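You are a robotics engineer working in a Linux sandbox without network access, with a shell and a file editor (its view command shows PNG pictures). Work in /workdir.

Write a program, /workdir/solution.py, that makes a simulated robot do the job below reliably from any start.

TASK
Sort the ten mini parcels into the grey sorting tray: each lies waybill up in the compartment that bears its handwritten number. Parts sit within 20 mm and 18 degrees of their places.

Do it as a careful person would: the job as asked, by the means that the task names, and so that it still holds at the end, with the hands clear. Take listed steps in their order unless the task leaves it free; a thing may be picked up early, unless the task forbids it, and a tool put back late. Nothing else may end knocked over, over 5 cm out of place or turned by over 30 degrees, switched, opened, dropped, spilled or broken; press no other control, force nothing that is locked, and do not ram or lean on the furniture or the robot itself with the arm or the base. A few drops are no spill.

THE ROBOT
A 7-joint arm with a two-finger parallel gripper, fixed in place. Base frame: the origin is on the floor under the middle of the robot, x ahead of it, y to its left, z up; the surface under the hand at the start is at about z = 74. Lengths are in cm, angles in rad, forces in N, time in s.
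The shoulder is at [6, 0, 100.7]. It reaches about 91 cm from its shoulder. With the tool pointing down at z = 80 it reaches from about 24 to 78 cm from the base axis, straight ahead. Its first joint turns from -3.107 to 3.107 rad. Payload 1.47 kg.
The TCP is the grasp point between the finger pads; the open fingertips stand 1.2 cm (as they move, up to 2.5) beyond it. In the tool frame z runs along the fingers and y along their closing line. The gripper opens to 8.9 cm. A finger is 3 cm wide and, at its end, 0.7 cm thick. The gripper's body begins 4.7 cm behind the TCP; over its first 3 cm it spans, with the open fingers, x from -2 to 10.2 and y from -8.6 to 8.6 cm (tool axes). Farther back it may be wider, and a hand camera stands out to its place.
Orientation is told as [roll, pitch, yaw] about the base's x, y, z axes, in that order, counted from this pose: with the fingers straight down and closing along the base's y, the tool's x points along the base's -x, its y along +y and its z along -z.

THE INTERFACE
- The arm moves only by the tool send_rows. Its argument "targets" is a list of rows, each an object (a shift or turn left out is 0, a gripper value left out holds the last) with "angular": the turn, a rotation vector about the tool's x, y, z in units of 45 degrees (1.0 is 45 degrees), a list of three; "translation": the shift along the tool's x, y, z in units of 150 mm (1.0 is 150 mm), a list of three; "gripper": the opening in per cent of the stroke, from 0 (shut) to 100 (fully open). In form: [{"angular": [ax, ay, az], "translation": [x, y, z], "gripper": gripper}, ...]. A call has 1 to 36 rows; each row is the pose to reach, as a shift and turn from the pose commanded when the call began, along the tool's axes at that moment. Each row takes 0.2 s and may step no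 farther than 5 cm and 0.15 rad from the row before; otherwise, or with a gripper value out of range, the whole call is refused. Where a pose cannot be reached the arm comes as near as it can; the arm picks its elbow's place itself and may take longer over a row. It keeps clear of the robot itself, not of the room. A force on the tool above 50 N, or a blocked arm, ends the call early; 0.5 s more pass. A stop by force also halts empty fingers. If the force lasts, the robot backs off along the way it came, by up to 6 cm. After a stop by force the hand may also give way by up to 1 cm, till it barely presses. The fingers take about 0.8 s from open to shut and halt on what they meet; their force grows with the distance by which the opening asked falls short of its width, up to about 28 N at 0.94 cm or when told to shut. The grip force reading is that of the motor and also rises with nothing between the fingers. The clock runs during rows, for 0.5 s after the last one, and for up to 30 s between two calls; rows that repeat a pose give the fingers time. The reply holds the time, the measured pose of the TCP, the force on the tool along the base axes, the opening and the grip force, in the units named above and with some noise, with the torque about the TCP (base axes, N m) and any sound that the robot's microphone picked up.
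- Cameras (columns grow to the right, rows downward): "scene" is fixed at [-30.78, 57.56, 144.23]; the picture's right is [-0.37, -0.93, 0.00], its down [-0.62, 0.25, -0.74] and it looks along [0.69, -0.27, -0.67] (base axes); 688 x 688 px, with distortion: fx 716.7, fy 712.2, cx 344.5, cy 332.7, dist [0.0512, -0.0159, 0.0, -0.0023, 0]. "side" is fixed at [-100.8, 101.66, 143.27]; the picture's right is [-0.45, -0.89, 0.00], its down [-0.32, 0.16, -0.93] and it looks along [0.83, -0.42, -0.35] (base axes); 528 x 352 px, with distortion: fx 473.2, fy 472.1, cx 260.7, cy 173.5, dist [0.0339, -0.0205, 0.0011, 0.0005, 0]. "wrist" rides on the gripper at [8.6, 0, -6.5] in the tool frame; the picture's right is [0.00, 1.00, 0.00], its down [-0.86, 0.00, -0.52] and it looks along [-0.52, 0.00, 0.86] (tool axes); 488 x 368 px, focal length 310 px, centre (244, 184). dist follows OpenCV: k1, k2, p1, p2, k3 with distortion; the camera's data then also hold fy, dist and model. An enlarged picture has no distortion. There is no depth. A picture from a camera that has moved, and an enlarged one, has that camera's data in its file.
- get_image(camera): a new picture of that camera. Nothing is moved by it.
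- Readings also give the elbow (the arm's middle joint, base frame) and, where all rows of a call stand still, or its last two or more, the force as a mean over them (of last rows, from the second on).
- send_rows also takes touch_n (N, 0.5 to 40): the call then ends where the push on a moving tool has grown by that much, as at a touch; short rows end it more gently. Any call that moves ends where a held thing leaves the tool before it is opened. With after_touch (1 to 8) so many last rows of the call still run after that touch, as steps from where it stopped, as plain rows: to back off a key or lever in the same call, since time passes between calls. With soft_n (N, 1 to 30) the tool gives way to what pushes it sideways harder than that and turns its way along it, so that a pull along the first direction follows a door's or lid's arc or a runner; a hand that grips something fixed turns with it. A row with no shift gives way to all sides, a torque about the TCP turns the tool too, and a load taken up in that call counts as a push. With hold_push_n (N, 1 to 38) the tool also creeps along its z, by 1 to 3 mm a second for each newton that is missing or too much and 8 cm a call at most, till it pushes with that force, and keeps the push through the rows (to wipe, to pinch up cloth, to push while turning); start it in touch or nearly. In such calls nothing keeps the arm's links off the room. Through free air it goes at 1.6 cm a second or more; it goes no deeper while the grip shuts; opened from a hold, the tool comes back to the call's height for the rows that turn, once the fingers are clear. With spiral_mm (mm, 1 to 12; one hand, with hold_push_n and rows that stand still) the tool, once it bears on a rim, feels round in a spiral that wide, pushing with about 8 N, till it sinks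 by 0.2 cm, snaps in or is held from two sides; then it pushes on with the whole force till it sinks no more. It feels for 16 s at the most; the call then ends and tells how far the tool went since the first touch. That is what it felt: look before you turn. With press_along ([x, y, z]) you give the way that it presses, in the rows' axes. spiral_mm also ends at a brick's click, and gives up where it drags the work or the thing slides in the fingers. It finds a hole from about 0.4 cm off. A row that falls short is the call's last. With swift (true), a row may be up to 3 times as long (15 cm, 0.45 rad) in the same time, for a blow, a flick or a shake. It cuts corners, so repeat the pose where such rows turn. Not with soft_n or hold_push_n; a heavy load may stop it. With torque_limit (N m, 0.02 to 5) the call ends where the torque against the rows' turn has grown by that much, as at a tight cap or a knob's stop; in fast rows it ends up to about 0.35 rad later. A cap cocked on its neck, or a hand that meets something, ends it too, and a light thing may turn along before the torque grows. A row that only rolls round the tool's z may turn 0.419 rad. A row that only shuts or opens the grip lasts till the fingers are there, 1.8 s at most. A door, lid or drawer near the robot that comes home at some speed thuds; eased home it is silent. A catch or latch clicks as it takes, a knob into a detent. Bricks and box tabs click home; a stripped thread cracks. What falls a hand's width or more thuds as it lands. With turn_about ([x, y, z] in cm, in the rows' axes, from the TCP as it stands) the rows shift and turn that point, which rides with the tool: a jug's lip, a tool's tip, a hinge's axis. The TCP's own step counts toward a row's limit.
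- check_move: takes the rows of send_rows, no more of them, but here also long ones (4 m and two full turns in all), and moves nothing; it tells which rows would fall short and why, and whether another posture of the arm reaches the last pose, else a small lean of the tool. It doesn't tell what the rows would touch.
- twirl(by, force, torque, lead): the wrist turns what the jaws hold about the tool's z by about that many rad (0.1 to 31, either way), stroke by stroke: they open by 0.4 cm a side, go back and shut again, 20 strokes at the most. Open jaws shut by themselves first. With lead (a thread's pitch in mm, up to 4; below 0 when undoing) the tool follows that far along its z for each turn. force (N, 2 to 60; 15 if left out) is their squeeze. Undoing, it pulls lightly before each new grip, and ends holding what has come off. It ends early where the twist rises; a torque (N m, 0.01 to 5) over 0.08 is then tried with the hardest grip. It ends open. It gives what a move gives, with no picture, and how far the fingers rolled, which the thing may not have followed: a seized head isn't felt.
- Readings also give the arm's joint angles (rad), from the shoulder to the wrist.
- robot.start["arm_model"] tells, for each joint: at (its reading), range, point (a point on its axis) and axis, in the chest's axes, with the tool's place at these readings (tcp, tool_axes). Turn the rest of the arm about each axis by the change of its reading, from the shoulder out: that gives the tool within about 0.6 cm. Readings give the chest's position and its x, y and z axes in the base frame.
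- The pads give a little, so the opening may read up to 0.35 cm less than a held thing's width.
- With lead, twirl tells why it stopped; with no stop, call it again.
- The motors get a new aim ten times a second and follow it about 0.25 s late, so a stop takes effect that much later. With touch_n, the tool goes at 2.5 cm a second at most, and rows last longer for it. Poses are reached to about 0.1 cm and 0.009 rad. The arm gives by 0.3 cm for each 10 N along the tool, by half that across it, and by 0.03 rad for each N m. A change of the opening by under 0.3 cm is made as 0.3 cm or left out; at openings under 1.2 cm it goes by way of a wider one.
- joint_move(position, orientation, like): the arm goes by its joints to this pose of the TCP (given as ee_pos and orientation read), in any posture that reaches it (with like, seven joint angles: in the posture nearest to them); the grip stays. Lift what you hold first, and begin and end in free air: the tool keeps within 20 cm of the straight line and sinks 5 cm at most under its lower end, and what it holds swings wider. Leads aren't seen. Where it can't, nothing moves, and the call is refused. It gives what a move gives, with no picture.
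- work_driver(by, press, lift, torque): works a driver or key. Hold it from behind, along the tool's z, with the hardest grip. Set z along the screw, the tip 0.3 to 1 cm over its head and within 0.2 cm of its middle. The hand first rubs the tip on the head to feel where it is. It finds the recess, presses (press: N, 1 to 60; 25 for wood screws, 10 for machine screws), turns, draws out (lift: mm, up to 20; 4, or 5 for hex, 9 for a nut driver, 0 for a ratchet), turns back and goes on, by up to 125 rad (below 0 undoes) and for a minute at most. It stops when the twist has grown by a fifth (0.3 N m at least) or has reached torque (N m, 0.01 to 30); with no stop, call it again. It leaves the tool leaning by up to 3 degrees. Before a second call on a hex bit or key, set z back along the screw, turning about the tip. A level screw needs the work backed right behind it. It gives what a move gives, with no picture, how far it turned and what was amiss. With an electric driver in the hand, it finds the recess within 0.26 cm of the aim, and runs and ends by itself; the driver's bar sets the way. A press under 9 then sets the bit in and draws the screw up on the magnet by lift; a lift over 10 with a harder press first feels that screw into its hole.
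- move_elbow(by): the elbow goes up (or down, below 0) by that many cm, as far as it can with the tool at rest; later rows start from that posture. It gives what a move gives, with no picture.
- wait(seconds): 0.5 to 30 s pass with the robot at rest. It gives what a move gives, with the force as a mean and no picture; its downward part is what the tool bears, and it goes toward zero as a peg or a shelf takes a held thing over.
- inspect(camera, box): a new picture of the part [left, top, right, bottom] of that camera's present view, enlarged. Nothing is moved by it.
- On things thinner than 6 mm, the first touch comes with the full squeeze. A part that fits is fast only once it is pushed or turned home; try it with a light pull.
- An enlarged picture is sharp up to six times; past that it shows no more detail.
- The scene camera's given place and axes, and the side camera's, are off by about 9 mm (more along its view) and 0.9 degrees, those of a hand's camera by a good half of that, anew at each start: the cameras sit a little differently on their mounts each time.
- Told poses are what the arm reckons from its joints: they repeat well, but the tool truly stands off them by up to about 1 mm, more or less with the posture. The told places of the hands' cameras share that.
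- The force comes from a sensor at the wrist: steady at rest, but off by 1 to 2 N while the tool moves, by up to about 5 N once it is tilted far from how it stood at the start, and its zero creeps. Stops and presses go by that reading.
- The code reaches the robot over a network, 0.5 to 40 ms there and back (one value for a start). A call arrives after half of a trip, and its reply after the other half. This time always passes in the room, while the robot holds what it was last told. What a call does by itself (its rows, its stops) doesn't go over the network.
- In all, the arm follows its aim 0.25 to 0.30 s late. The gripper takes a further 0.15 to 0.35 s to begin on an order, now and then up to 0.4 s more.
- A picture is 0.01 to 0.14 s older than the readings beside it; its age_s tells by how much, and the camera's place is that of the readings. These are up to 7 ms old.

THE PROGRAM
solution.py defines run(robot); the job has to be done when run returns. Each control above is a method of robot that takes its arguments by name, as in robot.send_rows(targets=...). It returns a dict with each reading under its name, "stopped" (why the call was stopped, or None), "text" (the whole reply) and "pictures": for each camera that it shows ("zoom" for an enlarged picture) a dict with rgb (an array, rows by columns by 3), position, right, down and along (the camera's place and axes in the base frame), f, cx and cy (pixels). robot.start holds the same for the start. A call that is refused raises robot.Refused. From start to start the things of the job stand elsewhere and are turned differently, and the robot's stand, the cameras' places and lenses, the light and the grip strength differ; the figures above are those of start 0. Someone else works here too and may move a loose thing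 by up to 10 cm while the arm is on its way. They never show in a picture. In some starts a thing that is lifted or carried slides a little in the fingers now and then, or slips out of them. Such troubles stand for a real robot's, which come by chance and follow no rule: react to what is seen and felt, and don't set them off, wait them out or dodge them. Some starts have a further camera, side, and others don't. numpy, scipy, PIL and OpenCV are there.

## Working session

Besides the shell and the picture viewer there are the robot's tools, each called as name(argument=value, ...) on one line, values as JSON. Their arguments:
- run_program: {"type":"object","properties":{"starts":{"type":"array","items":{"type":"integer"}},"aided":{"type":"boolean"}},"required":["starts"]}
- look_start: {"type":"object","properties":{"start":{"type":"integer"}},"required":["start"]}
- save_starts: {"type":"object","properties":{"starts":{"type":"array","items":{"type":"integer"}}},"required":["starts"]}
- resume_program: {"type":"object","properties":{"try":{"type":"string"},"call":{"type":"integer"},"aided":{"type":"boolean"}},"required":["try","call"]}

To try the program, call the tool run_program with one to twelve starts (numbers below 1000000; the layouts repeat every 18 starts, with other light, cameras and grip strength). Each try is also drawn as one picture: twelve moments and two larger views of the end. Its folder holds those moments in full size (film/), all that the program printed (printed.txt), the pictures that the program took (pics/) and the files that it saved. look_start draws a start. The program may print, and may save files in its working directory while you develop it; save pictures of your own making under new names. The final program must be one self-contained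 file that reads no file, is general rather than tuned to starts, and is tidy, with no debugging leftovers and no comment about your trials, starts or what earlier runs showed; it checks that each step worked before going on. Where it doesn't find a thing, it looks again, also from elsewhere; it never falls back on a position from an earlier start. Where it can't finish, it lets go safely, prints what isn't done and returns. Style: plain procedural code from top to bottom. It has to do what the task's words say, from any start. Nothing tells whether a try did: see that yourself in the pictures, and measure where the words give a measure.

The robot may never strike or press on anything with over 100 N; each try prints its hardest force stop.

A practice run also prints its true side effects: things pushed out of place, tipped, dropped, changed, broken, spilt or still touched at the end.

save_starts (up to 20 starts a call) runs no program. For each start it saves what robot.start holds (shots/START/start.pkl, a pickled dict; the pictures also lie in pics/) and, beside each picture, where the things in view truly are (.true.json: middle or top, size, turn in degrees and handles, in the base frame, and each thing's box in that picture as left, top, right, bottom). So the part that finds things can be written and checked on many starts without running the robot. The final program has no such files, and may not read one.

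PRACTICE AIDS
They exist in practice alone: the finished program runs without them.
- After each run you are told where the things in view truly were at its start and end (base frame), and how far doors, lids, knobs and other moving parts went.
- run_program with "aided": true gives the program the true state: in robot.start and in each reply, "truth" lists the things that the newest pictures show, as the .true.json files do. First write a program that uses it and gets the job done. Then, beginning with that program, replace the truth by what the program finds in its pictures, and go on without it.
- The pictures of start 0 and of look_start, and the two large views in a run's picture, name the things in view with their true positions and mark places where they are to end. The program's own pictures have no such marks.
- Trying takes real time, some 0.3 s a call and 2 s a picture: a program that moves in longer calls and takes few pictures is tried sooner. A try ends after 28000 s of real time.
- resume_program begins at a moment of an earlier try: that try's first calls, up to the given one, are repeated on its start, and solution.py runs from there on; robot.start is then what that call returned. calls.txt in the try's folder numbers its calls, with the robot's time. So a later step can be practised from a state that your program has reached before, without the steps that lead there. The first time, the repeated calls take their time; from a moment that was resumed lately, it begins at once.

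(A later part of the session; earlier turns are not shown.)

```bash
cd /workdir && wc -l dev/*.py && cat dev/p1_head.py dev/p4_see.py
```

```text
    28 dev/base0.py
    29 dev/collect.py
    63 dev/debug.py
  1655 dev/final.py
    95 dev/p1_head.py
   144 dev/p2_arm.py
   100 dev/p3_move.py
   284 dev/p4_see.py
   171 dev/p5_read.py
   253 dev/p6_find.py
   266 dev/p7_plan.py
   342 dev/p8_act.py
    26 dev/probe.py
  3456 total
"""Sort ten mini parcels into the tray: waybill up, each on its handwritten number.

Lengths are in cm, angles in rad. A pose is a 4 x 4 matrix in the base frame. A box has a
pose (of its middle) and a size; a parcel's x is its length and its z leaves the waybill.
All that is known of the robot and the room is kept in one record, s.
"""
import itertools
from types import SimpleNamespace as Record

import cv2
import numpy as np
from scipy import interpolate, ndimage, optimize
from scipy.spatial.transform import Rotation

TABLE_Z = 74.0                            # nominal; measured on the tray's foot
TRAY_SIZE = np.array([36.3, 24.1, 1.9])
TRAY_SHEET = 0.3                          # thickness of its floor and walls
COLUMNS, ROWS = 5, 2
PARCEL_COUNT = 10
SMALLEST, LARGEST = np.array([8.2, 4.5, 3.0]), np.array([11.2, 6.0, 5.1])
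ROUNDING = 0.15                           # a parcel's edges lie this far inside its faces
STROKE = 8.9
CAMERA_MAST = np.array([-12.0, 12.0])     # on the robot's own stand
UP = np.array([0.0, 0.0, 1.0])
TOOL_DOWN = np.diag([-1.0, 1.0, -1.0])
CORNERS = np.array(list(itertools.product((-0.5, 0.5), repeat=3)))


class Trouble(Exception):
    """A step did not work out; the text tells which."""


# ---------------------------------------------------------------- geometry

def frame(axes=np.eye(3), origin=(0, 0, 0)):
    axes, origin = np.asarray(axes, float), np.asarray(origin, float)
    pose = np.zeros(np.broadcast_shapes(axes.shape[:-2], origin.shape[:-1]) + (4, 4))
    pose[..., :3, :3], pose[..., :3, 3], pose[..., 3, 3] = axes, origin, 1
    return pose


def turn(vector):
    return Rotation.from_rotvec(vector).as_matrix()


def nudge(step):
    """The pose for a shift and a rotation vector, given as six numbers."""
    return frame(turn(step[3:6]), step[:3])


def raised(pose, height):
    return frame(origin=height * UP) @ pose


def placed(pose, points):
    return points @ np.swapaxes(pose[..., :3, :3], -1, -2) + pose[..., None, :3, 3]


def local(pose, points):
    return (points - pose[:3, 3]) @ pose[:3, :3]


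def unit(vector):
    return vector / np.maximum(np.linalg.norm(vector, axis=-1, keepdims=True), 1e-9)


def wrapped(angle):
    return (angle + np.pi) % (2 * np.pi) - np.pi


def make_box(pose, size):
    return Record(pose=np.array(pose, float), size=np.array(size, float))


def corners(box):
    return placed(box.pose, CORNERS * box.size)


def half_height(poses, size):
    """How far boxes in these poses reach below their middles."""
    return (np.abs(poses[..., 2, :3]) * size).sum(-1) / 2


def box_distance(box, points):
    """Signed distance of points from a box."""
    over = np.abs(local(box.pose, points)) - box.size / 2
    return np.linalg.norm(np.maximum(over, 0), axis=-1) + np.minimum(over.max(-1), 0)


def apart(a, b):
    """Distance and angle between two poses."""
    return (np.linalg.norm(a[:3, 3] - b[:3, 3]),
            Rotation.from_matrix(a[:3, :3].T @ b[:3, :3]).magnitude())


# ---------------------------------------------------------------- pictures

def camera_pose(picture):
    axes = np.transpose([picture["right"], picture["down"], picture["along"]])
    return frame(Rotation.from_matrix(axes).as_matrix(), picture["position"])


def chroma(rgb):
    """Logarithms of red over green, of blue over green, and of green."""
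    red, green, blue = cv2.split(np.log(cv2.GaussianBlur(rgb.astype(np.float32), (0, 0), 0.8) + 4))
    return red - green, blue - green, green


def colour_cast(picture):
    """A camera's cast and brightness, from the green of the table; None if that isn't in view."""
    red, blue, light = chroma(picture["rgb"])
    table = (red + blue < -0.28) & (red < -0.12)
    if table.mean() < 0.02:
        return None
    return np.median([red[table], blue[table], light[table]], axis=1) - [-0.27, -0.14, 0]


def grown(mask, pixels):
    """The mask grown by so many pixels, or shrunk if they are below zero."""
    disc = cv2.getStructuringElement(cv2.MORPH_ELLIPSE, (2 * int(abs(pixels)) + 1,) * 2)
    return (cv2.dilate if pixels > 0 else cv2.erode)(mask.astype(np.uint8), disc) > 0


def make_view(picture, cast):
    """A picture with its camera and its pixels sorted by colour."""
    red, blue, light = (layer - shift for layer, shift in zip(chroma(picture["rgb"]), cast))
    view = Record(pose=camera_pose(picture), rgb=picture["rgb"], dist=picture.get("dist"),
                  f=np.array([picture["f"], picture.get("fy", picture["f"])]),
                  centre=np.array([picture["cx"], picture["cy"]]) - 0.5)
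    view.green = (red + blue < -0.24) & (red < -0.12) & (light > -1.3)
    view.yellow = (blue < -0.68) & (light > -0.6)
    view.warm = (red - blue > 0.22) & ~view.green
    view.card = view.warm & (red > 0) & ~grown(view.yellow, 3 + picture["f"] / 300)
    view.grey = (red + blue > -0.16) & ~view.warm
    view.white = view.grey & (light > 0.42)
    view.dark = ~view.green & ~view.warm & (light < -0.5)
    view.hidden = np.zeros(light.shape, bool)
    return view


def project(view, points):
    """Pixel places of points."""
    seen = local(view.pose, points)
    flat = seen[..., :2] / np.maximum(seen[..., 2:], 0.5)
    if view.dist is not None:
        square = np.minimum((flat ** 2).sum(-1, keepdims=True), 1)
        flat = flat * (1 + view.dist[0] * square + view.dist[1] * square ** 2)
    return flat * view.f + view.centre


def sample(image, pixels, outside=0):
    """Values of an image at a sheet of pixel places."""
    return cv2.remap(image.astype(np.float32), pixels.astype(np.float32), None, cv2.INTER_LINEAR,
                     borderValue=(outside,) * 3)


def silhouette(view, box, margin=0.0):
    """The pixels that a box covers, grown by a margin."""
    spots = placed(box.pose, np.vstack([CORNERS * [k, 1, 1] for k in np.linspace(0.1, 1, 6)])
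                   * (box.size + 2 * margin))
    spots = spots[local(view.pose, spots)[:, 2] > 0.5]
    mask = np.zeros(view.hidden.shape, np.uint8)
    if len(spots) > 2:
        hull = cv2.convexHull(np.round(project(view, spots) * 8).astype(np.int32))
        cv2.fillConvexPoly(mask, hull, 1, shift=3)
    return mask > 0


def wrist_view(s, picture):
    """A view of the hand's camera, with the fingers masked."""
    view = make_view(picture, s.cast)
    view.pose = view.pose @ s.correction
    view.tool = view.pose @ np.linalg.inv(s.mount)
    for side in (-1, 1):
        middle = [0, side * (s.gap / 2 + 0.8), fingertip(s.gap) - 2.6]
        finger = make_box(view.tool @ frame(origin=middle), [3.3, 1.6, 5.2])
        view.hidden |= silhouette(view, finger, 0.9) & view.dark
    view.hidden = grown(grown(grown(view.hidden, 2), -5), 7)
    return view


def snapshot(s):
    return wrist_view(s, s.robot.get_image(camera="wrist")["pictures"]["wrist"])


def close_up(s, view, box):
    """An enlarged view of a box that the hand's camera has in view."""
    pixels, limit = project(view, corners(box)), np.array(view.hidden.shape[::-1])
    low = np.clip(pixels.min(0) - 8, 0, limit - 40)
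    high = np.clip(pixels.max(0) + 8, low + 40, limit)
    reply = s.robot.inspect(camera="wrist", box=[int(v) for v in (*low, *high)])
    return wrist_view(s, reply["pictures"]["zoom"])


def tray_marks(s, view):
    """+1 where a pixel shows the tray, -1 where it shows the table, else 0."""
    parcel = grown(ndimage.binary_fill_holes(grown(view.card, 1)), 2) & ~grown(view.yellow, 6)
    tray = ~view.green & silhouette(view, s.table, -0.4)
    return (tray.astype(np.float32) - view.green) * ~(parcel | view.hidden)


def parcel_marks(s, view):
    """+1 where a pixel shows a parcel, -1 where it shows something else, else 0."""
    bare = silhouette(view, s.table, -0.6) & ~silhouette(view, s.tray, 0.6)
    whites, _ = ndimage.label(view.white)
    beside_card = np.bincount(whites[grown(view.card, 3)], minlength=whites.max() + 1) > 20
    parcel = view.card | (view.white & beside_card[whites])
    parcel = ndimage.binary_fill_holes(grown(grown(parcel, 2), -2)) & ~view.green
    parcel |= bare & (view.grey | view.warm)
    parcel = grown(grown(parcel & ~view.hidden, -1), 1)
    other = ~parcel & ~view.hidden & (view.green | ~bare)
    return parcel.astype(np.float32) - other


def paper_marks(view):
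    """+1 where a pixel may show a waybill, -1 where it shows cardboard, else 0."""
    return ((~view.warm & ~view.green).astype(np.float32) - view.warm) * ~view.hidden


# ---------------------------------------------------------------- finding boxes in pictures

def ray_hits(poses, sizes, eyes, rays):
    """How far along each ray each box is met (boxes by rays); infinite where it is missed."""
    near, far = -np.inf, np.inf
    for axis in range(3):
        way = poses[:, :3, axis].astype(np.float32)
        start = (way * poses[:, :3, 3]).sum(1, keepdims=True).astype(np.float32) - way @ eyes.T
        speed = 1 / (way @ rays.T + 1e-9)
        middle, half = start * speed, np.abs(speed) * (sizes[:, axis, None] / 2).astype(np.float32)
        near, far = np.maximum(near, middle - half), np.minimum(far, middle + half)
    return np.where((near < far) & (far > 0), near, np.inf)


def outline(view, box, screens):
    """Points of a box's outline that no screen hides, and the way outward there in the picture."""
    eye = local(box.pose, view.pose[:3, 3])
    shares, ways = [], []
    for axis, (a, b) in enumerate([(1, 2), (0, 2), (0, 1)]):
        for side_a, side_b in itertools.product((-1, 1), repeat=2):
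            faces = side_a * eye[a] > box.size[a] / 2, side_b * eye[b] > box.size[b] / 2
            if faces[0] != faces[1] and box.size[axis] > 1:
                edge = np.zeros((int(min(2 * box.size[axis], 40)), 3))
                edge[:, axis] = np.linspace(-0.42, 0.42, len(edge))
                edge[:, a], edge[:, b] = side_a / 2, side_b / 2
                shares.append(edge)
                ways += [box.pose[:3, axis]] * len(edge)
    if not shares:
        return np.zeros((0, 3)), np.zeros((0, 2))
    points = placed(box.pose, np.vstack(shares) * box.size)
    pixels = project(view, points)
    along = project(view, points + 0.1 * np.array(ways)) - pixels
    normals = unit(along[:, ::-1] * [1, -1])
    normals *= np.sign((normals * (pixels - project(view, box.pose[:3, 3]))).sum(1))[:, None]
    keep = ((pixels > 3) & (pixels < np.array(view.hidden.shape[::-1]) - 4)).all(1)
    keep &= (local(view.pose, points)[:, 2] > 2) & (sample(view.hidden, pixels[None])[0] == 0)
    if screens:
        hits = ray_hits(np.array([b.pose for b in screens]), np.array([b.size for b in screens]),
                        view.pose[None, :3, 3], points - view.pose[:3, 3])
        keep &= hits.min(0) > 0.99
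    return points[keep], normals[keep]


def match_outline(view, marks, box, screens, reach, band):
    """Pair points of a box's outline with the nearest border in the marks, within reach.

    The marks have to hold for a band on either side of the border."""
    points, normals = outline(view, box, screens)
    if not len(points):
        return Record(points=points, normals=normals, pixels=normals, scale=np.zeros(0), tried=0)
    pixels, scale = project(view, points), view.f[0] / local(view.pose, points)[:, 2]
    band, span = int(np.clip(band * np.median(scale), 2, 10)), int(reach * np.median(scale)) + 2
    steps = np.arange(-span - band - 1, span + band + 2)
    profile = sample(marks, pixels[:, None] + steps[:, None] * normals[:, None])
    sums = np.cumsum(profile, 1)
    at = np.arange(band + 1, len(steps) - band - 1)
    inside = (sums[:, at - 1] - sums[:, at - band - 1]) / band
    outside = (sums[:, at + band] - sums[:, at]) / band
    valid = (inside > 0.55) & (outside < -0.55)
    best = np.argmax(valid * 9 + inside - outside - 0.6 * np.abs(steps[at]) / span, 1)
    rows = np.arange(len(best))
    fine = np.clip(((inside + outside)[rows, best] * band + profile[rows, at[best]]) / 2, -1, 1)
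    pixels = pixels + (steps[at[best]] + fine)[:, None] * normals
    found = valid[rows, best]
    return Record(points=points[found], normals=normals[found], pixels=pixels[found],
                  scale=scale[found], tried=len(found))


def fit_box(box, sights, spread, screens=(), floor=None, axes=np.eye(3), reach=1.2):
    """Fit a box to outlines in pictures; tells the box and how much of the outlines was found.

    sights: (view, marks, part); part gives, for the box, the box whose outline the marks show.
    spread: how far the shift and turn (along the given axes) and the size may change and, with
    six more numbers, the camera on its mount. With floor, the box rests at that height."""
    spread, anchor = np.array(spread, float), frame(axes, box.pose[:3, 3])
    state = np.zeros(len(spread))

    def changed(state):
        moved = make_box(anchor @ nudge(state) @ np.linalg.inv(anchor) @ box.pose, box.size + state[6:9])
        lens = nudge(state[9:]) if len(state) > 9 else np.eye(4)
        return moved, lens, [(Record(**{**vars(view), "pose": view.pose @ lens}), marks, part(moved))
                             for view, marks, part in sights]

    def misses(state):
        moved, _, seen = changed(state)
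        gaps = [((project(view, placed(part.pose, pair.shares * part.size)) - pair.pixels)
                 * pair.normals).sum(1) / pair.scale for (view, _, part), pair in zip(seen, pairs)]
        lowest = moved.pose[2, 3] - half_height(moved.pose, moved.size)
        return np.concatenate(gaps + [[0 if floor is None else lowest - floor]])

    for span in np.geomspace(reach, 0.3, 6):
        pairs = []
        for view, marks, part in changed(state)[2]:
            pair = match_outline(view, marks, part, screens, span, 0.3 if part.size[2] > 0.1 else 0.12)
            pair.shares = local(part.pose, pair.points) / part.size
            pairs.append(pair)
        miss = misses(state)
        slope = np.transpose([misses(state + 1e-4 * way) - miss for way in np.eye(len(state))]) / 1e-4
        for _ in range(3):
            weight = np.r_[1 / (1 + (miss[:-1] / (0.35 * span)) ** 2) / 0.25 ** 2, 1e4]
            state -= np.linalg.solve((slope.T * weight) @ slope + np.diag(spread ** -2),
                                     slope.T @ (weight * miss) + state / spread ** 2)
            miss = misses(state)
    moved, lens, _ = changed(state)
    good = int((np.abs(miss[:-1]) < 0.2).sum())
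    return Record(box=moved, lens=lens, good=good, share=good / max(sum(p.tried for p in pairs), 1))


def whole(box):
    return box


def edges(parcel):
    return make_box(parcel.pose, parcel.size - 2 * ROUNDING)


def weighted_rays(views, marks, spot, radius, pitch):
    """Rays through a grid of pixels round a spot in each view, and the mark that each meets."""
    eyes, rays, weights = [], [], []
    line = np.arange(-radius, radius + pitch / 2, pitch)
    grid = np.stack(np.meshgrid(line, line), -1)
    grid = grid[np.linalg.norm(grid, axis=-1) <= radius]
    for view, mark in zip(views, marks):
        ahead = spot - view.pose[:3, 3]
        across = unit(np.cross(ahead, view.pose[:3, 1]))
        points = spot + grid @ np.array([across, np.cross(unit(ahead), across)])
        weight = sample(mark, project(view, points)[None])[0]
        used = np.abs(weight) > 0.5
        rays.append(points[used] - view.pose[:3, 3])
        eyes.append(np.tile(view.pose[:3, 3], (used.sum(), 1)))
        weights.append(weight[used])
    return [np.concatenate(part).astype(np.float32) for part in (eyes, rays, weights)]


def search_box(rays, build, first, spread, rounds=14, count=120):
    """The box that covers the most marked rays, by a narrowing random search.

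    build turns rows of numbers into poses, sizes and penalties; first holds the rows to try first."""
    rng = np.random.default_rng(0)
    eyes, ways, weights = rays
    rows, kept, kept_scores = first, first[:0], np.zeros(0)
    for k in range(rounds):
        poses, sizes, penalty = build(rows)
        scores = np.isfinite(ray_hits(poses, sizes, eyes, ways)) @ weights - penalty
        rows, scores = np.vstack([kept, rows]), np.r_[kept_scores, scores]
        order = np.argsort(-scores)[:max(3, 16 - k)]
        kept, kept_scores = rows[order], scores[order]
        noise = rng.normal(0, 0.87 ** k, (count, len(spread))) * (rng.random((count, len(spread))) < 0.6)
        rows = kept[rng.integers(len(kept), size=count)] + noise * spread
    poses, sizes, _ = build(kept[:1])
    return make_box(poses[0], sizes[0]), kept_scores[0]


def table_grid(s, height, pitch=0.5):
    """A sheet of points over the table top."""
    x, y = (np.arange(-side / 2, side / 2, pitch) for side in s.table.size[:2])
    z = [s.table.size[2] / 2 + height]
    return placed(s.table.pose, np.stack(np.meshgrid(x, y, z, indexing="ij"), -1)[:, :, 0])
```

```bash
cd /workdir && cat dev/p6_find.py viz/t5.py
```

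```text
# ---------------------------------------------------------------- table and tray

def table_from(s, points, green):
    """The table as the rectangle round the green points, with its y away from the robot."""
    patches, _ = ndimage.label(grown(grown(green, -2), 2))
    areas = np.bincount(patches[patches > 0], minlength=1)
    if areas.max() < 1500:
        return None
    top = points[areas[patches] > 0.1 * areas.max()]
    middle, sides, angle = cv2.minAreaRect(top[:, :2].astype(np.float32))
    angle = np.radians(angle) + (sides[0] < sides[1]) * np.pi / 2
    if turn(angle * UP)[:2, 1] @ (middle - s.arm.points[0, :2]) < 0:
        angle += np.pi
    return make_box(frame(turn(angle * UP), [*middle, s.floor - 1.2]), [max(sides), min(sides), 2.4])


def find_table(s, views):
    """The table, from where the views show its green; None if they don't."""
    line = np.arange(-120, 120, 0.5)
    points = np.stack(np.meshgrid(line, line, [s.floor], indexing="ij"), -1)[:, :, 0]
    votes = np.zeros(points.shape[:2])
    for view in views:
        ahead = local(view.pose, points)[..., 2] > 10
        marks = (view.green - 0.7 * view.grey) * ~view.hidden
        votes += ahead * sample(marks, project(view, points))
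    return table_from(s, points, votes > 0.5)


def refit_table(s, views):
    """Measure the table's edges, which tell where the walls are."""
    sights = [(view, (view.green.astype(np.float32) - view.grey)
               * ~(view.hidden | silhouette(view, s.tray, 0.3)), whole) for view in views]
    spread = [2, 2, 1, 1e-4, 1e-4, 0.05, 3, 3, 1e-3]
    table = find_table(s, views) or s.table
    s.table = fit_box(table, sights, spread, floor=s.floor - table.size[2], reach=2).box


def find_tray(s, views):
    """The tray, searched for all over the table; None if it isn't seen."""
    def build(rows):
        poses = frame(turn(rows[:, 2:] * UP), np.c_[rows[:, :2], 0 * rows[:, 0] + height])
        return poses, np.tile(TRAY_SIZE, (len(rows), 1)), 0

    height, rng = s.floor + TRAY_SIZE[2] / 2, np.random.default_rng(0)
    marks = [tray_marks(s, view) for view in views]
    rays = weighted_rays(views, marks, s.table.pose[:3, 3], s.table.size[0] / 2, 2.0)
    spots = placed(s.table.pose, rng.uniform(-0.3, 0.3, (300, 3)) * s.table.size * [1, 0.6, 0])
    first = np.c_[spots[:, :2], rng.uniform(0, np.pi, 300)]
    box, _ = search_box(rays, build, first, np.array([3, 3, 0.2]), 20, 60)
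    if s.tray is not None and box.pose[:3, 0] @ s.tray.pose[:3, 0] < 0:
        box.pose = box.pose @ frame(turn(np.pi * UP))
    fit = refit_tray(box, views, marks)
    return fit.box if fit.good > 60 and fit.share > 0.3 else None


def refit_tray(tray, views, marks, screens=()):
    sights = [(view, mark, whole) for view, mark in zip(views, marks)]
    return fit_box(tray, sights, [1, 1, 1e-3, 1e-4, 1e-4, 0.05] + [1e-3] * 3, screens, reach=1.8)


def calibrate(s, views):
    """Find how the hand's camera truly sits, and with it the tray and the table's height."""
    sights = [(view, tray_marks(s, view), whole) for view in views]
    spread = [1, 1, 0.3, 1e-4, 1e-4, 0.05, 0.1, 0.1, 1e-3] + [0.7] * 3 + [0.012] * 3
    fit = fit_box(make_box(s.tray.pose, TRAY_SIZE), sights, spread, reach=1.8)
    s.tray, s.correction, s.mount = fit.box, s.correction @ fit.lens, s.mount @ fit.lens
    s.floor = corners(s.tray)[:, 2].min()
    for view in views:
        view.pose = view.pose @ fit.lens
    return fit.good > 200 and fit.share > 0.5


def tray_walls(s):
    length, depth, height = TRAY_SIZE
    walls = [([x * (length - TRAY_SHEET), 0, 0], [TRAY_SHEET, depth, height])
             for x in np.linspace(-0.5, 0.5, COLUMNS + 1)]
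    walls += [([0, y * (depth - TRAY_SHEET), 0], [length, TRAY_SHEET, height])
              for y in np.linspace(-0.5, 0.5, ROWS + 1)]
    return [make_box(s.tray.pose @ frame(origin=middle), size) for middle, size in walls]


def tray_has_moved(s, view):
    """Whether a view shows table where the tray was, or a label across one of its walls."""
    area = (view.f[0] / (view.pose[2, 3] - s.floor)) ** 2
    table = grown(view.green & ~view.hidden & silhouette(view, s.tray, -0.4), -2)
    walls = np.any([silhouette(view, wall, -0.1) for wall in tray_walls(s)], 0)
    for parcel in s.parcels:
        walls &= ~silhouette(view, parcel, 1.0)
    return table.sum() > 4 * area or (grown(view.yellow, -1) & walls).sum() > 4 * area


# ---------------------------------------------------------------- parcels

def make_parcel(box):
    """A parcel with its axes sorted by size; which side bears the waybill is not known yet."""
    order = np.argsort(-box.size)
    axes = box.pose[:3, order]
    axes[:, 2] = np.cross(axes[:, 0], axes[:, 1])
    return Record(pose=frame(axes, box.pose[:3, 3]), size=box.size[order], paper=None,
                  misfit=None, place=None, failures=0)


def on_table(s, box):
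    """Whether a box lies squarely on the table top."""
    return (np.abs(box.pose[2, :3]).max() > 0.995 and corners(box)[:, 2].min() < s.floor + 0.5
            and box_distance(s.tray, box.pose[:3, 3]) > 1.5)


def is_sorted(s, parcel):
    """Whether a parcel lies flat, waybill up, on the floor of its own compartment."""
    if parcel.place is None:
        return False
    within = np.linalg.inv(compartments(s)[parcel.place]) @ parcel.pose
    return (np.abs(within[:2, 3]).max() < 1.7 and within[2, 3] - parcel.size[2] / 2 < 0.65
            and within[2, 2] > np.cos(0.12) and abs(within[0, 0]) > np.cos(0.25))


def parcel_sights(parcel, views, marks):
    """The outlines to fit a parcel to: its own and, once that is known, its waybill's."""
    def waybill(box):
        return make_box(box.pose @ parcel.paper.pose, parcel.paper.size)

    sights = [(view, mark, edges) for view, mark in zip(views, marks)]
    if parcel.paper is not None:
        sights += [(view, paper_marks(view), waybill) for view in views
                   if unit(local(parcel.pose, view.pose[:3, 3]))[2] > 0.5]
    return sights


def refit_parcel(s, parcel, views, marks, sizing=1e-3, reach=1.2):
    """Fit a parcel anew; sizing is how far its size may change."""
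    screens = [box for box in s.parcels if box is not parcel] + tray_walls(s)
    start, spread, floor = make_box(parcel.pose, parcel.size), [1, 1, 0.6, 0.12, 0.12, 0.2], None
    if on_table(s, parcel):
        start.pose, spread, floor = levelled(parcel.pose), [2, 2, 1, 1e-4, 1e-4, 0.3], s.floor
    return fit_box(start, parcel_sights(parcel, views, marks), spread + [sizing] * 3, screens, floor,
                   reach=reach)


def levelled(pose):
    """The pose turned the shortest way until one of its axes is upright."""
    axis = pose[:3, np.argmax(np.abs(pose[2, :3]))]
    across = np.cross(axis * np.sign(axis[2]), UP)
    return frame(turn(unit(across) * np.arcsin(np.linalg.norm(across))) @ pose[:3, :3], pose[:3, 3])


def is_gone(parcel, views, marks):
    """Whether a view shows background where a parcel is thought to be."""
    for view, mark in zip(views, marks):
        area = (view.f[0] / np.linalg.norm(parcel.pose[:3, 3] - view.pose[:3, 3])) ** 2
        inner = make_box(parcel.pose @ frame(), parcel.size - 1.0)
        inner.pose[2, 3] += 0.2
        background = grown(silhouette(view, inner) & (mark < 0) & ~view.dark, -2)
        if (background & (view.green | view.yellow)).sum() > 3 * area or background.sum() > 16 * area:
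            return True
    return False


def unexplained(views, marks, boxes):
    """The marks without those that the boxes account for."""
    left = []
    for view, mark in zip(views, marks):
        covered = np.zeros(mark.shape, bool)
        for box in boxes:
            covered |= silhouette(view, box, 0.15)
        left.append(mark * ~covered)
    return left


def strongest_spot(s, views, marks):
    """Where the marks most agree on a parcel, or None."""
    best, spot = 0.55, None
    for height in (2.0, 4.5, 7.0):
        points = table_grid(s, height)
        votes = np.array([sample(mark, project(view, points)) for view, mark in zip(views, marks)])
        score = np.minimum(np.maximum(votes, 0).sum(0), 3) * (votes.min(0) > -0.5)
        score = ndimage.gaussian_filter(score, 3) - 0.05 * height
        if score.max() > best:
            best, spot = score.max(), points[np.unravel_index(score.argmax(), score.shape)]
    return spot


def search_parcel(s, views, marks, spot):
    """The box that best explains the marks round a spot: resting on the table or, where that is
    clearly better, lying anyhow on other things."""
    rays = weighted_rays(views, marks, spot, 9, 0.7)
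    worth = np.maximum(rays[2], 0).sum()
    rests = Rotation.from_euler("xy", [[0, 0], [90, 0], [0, 90]], degrees=True).as_matrix()
    others = [box for box in s.parcels if np.linalg.norm(box.pose[:3, 3] - spot) < 16]
    probes = np.array(list(itertools.product(np.linspace(-0.4, 0.4, 5), (-0.35, 0.35), (-0.35, 0.35))))

    def build(rows):
        """A row holds x, y, heading, which face is down, the size, two tilts and a height."""
        sizes = np.clip(rows[:, 4:7], SMALLEST, LARGEST)
        axes = turn(rows[:, 2:3] * UP) @ turn(rows[:, 7:] * [1, 1, 0]) @ rests[rows[:, 3].astype(int)]
        poses = frame(axes, np.c_[rows[:, :2], half_height(axes, sizes) + s.floor + np.abs(rows[:, 9])])
        inner = placed(poses, probes * sizes[:, None])
        overlap = sum((box_distance(box, inner) < 0).mean(1) for box in others)
        return poses, sizes - ROUNDING, overlap * worth

    rng = np.random.default_rng(1)
    first = np.zeros((900, 10))
    first[:, :2], first[:, 2] = spot[:2] + rng.normal(0, 1.3, (900, 2)), rng.uniform(0, np.pi, 900)
    first[:, 3], first[:, 4:7] = np.arange(900) % 3, (SMALLEST + LARGEST) / 2
    spread = np.array([0.8, 0.8, 0.15, 0, 0.6, 0.4, 0.5, 0, 0, 0])
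    box, score = max((search_box(rays, build, first[k::3], spread, 12, 80) for k in range(3)),
                     key=lambda found: found[1])
    if any(box_distance(other, corners(box)).min() < 0.7 for other in others + [s.tray]):
        first[:, 7:] = rng.normal(0, [0.3, 0.25, 1.8], (900, 3))
        spread[7:] = 0.15, 0.12, 0.6
        loose, loose_score = max((search_box(rays, build, first[k::3], spread, 22, 150) for k in range(3)),
                                 key=lambda found: found[1])
        if loose_score > score + 0.03 * worth:
            box = loose
    return make_box(box.pose, box.size + ROUNDING)


def update_parcels(s, views):
    """Forget the parcels that the views show to be gone, and add those that they newly show."""
    marks = [parcel_marks(s, view) for view in views]
    s.parcels = [parcel for parcel in s.parcels if not is_gone(parcel, views, marks)]
    blanks = []
    while len(s.parcels) < PARCEL_COUNT and len(blanks) < 3:
        left = unexplained(views, marks, s.parcels + blanks)
        spot = strongest_spot(s, views, left)
        if spot is None:
            break
        fit = refit_parcel(s, make_parcel(search_parcel(s, views, left, spot)), views, marks, 0.4, 0.8)
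        if fit.good > 20 and fit.share > 0.25:
            s.parcels.append(make_parcel(fit.box))
        else:
            blanks.append(make_box(frame(origin=spot), [5, 5, 4]))
    return marks


def turn_z_to_waybill(parcel, views):
    """Choose a parcel's axes so that z leaves the waybill: the face that shows paper or, failing
    that, the broadest one not seen to be bare. Tells whether paper was seen."""
    best = None
    for quarter in range(4):
        pose = parcel.pose @ frame(turn([quarter * np.pi / 2, 0, 0]))
        size = parcel.size[[0, 2, 1]] if quarter % 2 else parcel.size
        sheet = face_sheet(pose @ frame(origin=size[2] / 2 * UP), 0.6 * size[0], 0.6 * size[1], 0.2)
        marks = [sample(paper_marks(view), project(view, sheet)) for view in views
                 if unit(view.pose[:3, 3] - sheet.mean((0, 1))) @ pose[:3, 2] > 0.25]
        paper = min((mark.mean() for mark in marks if np.abs(mark).mean() > 0.6), default=0)
        score = 3 * (paper > 0.5) - 3 * (paper < -0.3) + size[1] - size[2]
        if best is None or score > best[0]:
            best = score, pose, size, paper > 0.5
    _, parcel.pose, parcel.size, seen = best
    return seen


import pickle, sys, time, json
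exec(open('dev/final.py').read())
np.set_printoptions(precision=2,suppress=True,linewidth=150)
t=time.time(); DIG=digit_samples(); print('digits',time.time()-t)
for n in map(int,sys.argv[1:]):
    tp,ts,st,out=pickle.load(open(f'runs/006_start{n}/data.pkl','rb'))
    t=time.time()
    s=Record(arm=read_arm(st),tray=None,parcels=[],correction=np.eye(4),floor=74.,gap=8.9,digits=DIG,wall_margin=0,impatient=False)
    note(s,st); s.mount=np.linalg.inv(s.tool)@camera_pose(st['pictures']['wrist'])
    p=st['pictures']['scene']; s.table=find_table(s,[make_view(p,colour_cast(p))]); s.cast=np.median([colour_cast(o[3]) for o in out],0)
    views=[wrist_view(s,o[3]) for o in out]
    s.tray=find_tray(s,views); ok=calibrate(s,views),calibrate(s,views)
    print(n,'cal',ok,s.correction[:3,3],'tray',s.tray.pose[:3,3],s.tray.size,np.degrees(np.arctan2(*s.tray.pose[1::-1,0])).round(1),time.time()-t)
    s.numbers=read_labels(s,views); refit_table(s,views); print(' table',s.table.pose[:3,3],s.table.size,s.numbers,time.time()-t)
    update_parcels(s,views); print(' parcels',len(s.parcels),time.time()-t, [tray_has_moved(s,v) for v in views].count(True))
    truth=json.load(open('shots/14/pics/000_scene.true.json'))['things'][1:]
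    for p in sorted(s.parcels,key=lambda p:p.size[0]):
        seen=turn_z_to_waybill(p,views); r=''
        if seen and p.pose[2,2]>0.7:
            v=max(views,key=lambda v:unit(p.pose[:3,3]-v.pose[:3,3])@v.pose[:3,2])
            if read_waybill(s,p,v): r=(s.numbers[np.argmin(p.misfit)],np.sort(p.misfit)[:2],p.paper.size[:2],p.paper.pose[:2,3]); assign_numbers(s)
            else: r='unread'
        e=''
        if n==14:
            tr=min(truth,key=lambda x:np.linalg.norm(p.pose[:3,3]-x['centre'])); e=(p.pose[:3,3]-tr['centre'],p.size-np.array(tr['size'])[[1,0,2]],((np.degrees(np.arctan2(*p.pose[1::-1,0]))-tr['yaw']+90)%180-90).round(1))
        t=time.time(); plan=plan_step(s,p)
        print('  ',p.size.round(1),seen,upward_axis(p.pose),*r if r!='unread' else [r],*e,'| plan %.1fs'%(time.time()-t),None if plan is None else (plan.goals.in_tray,upward_axis(plan.goal)))
```

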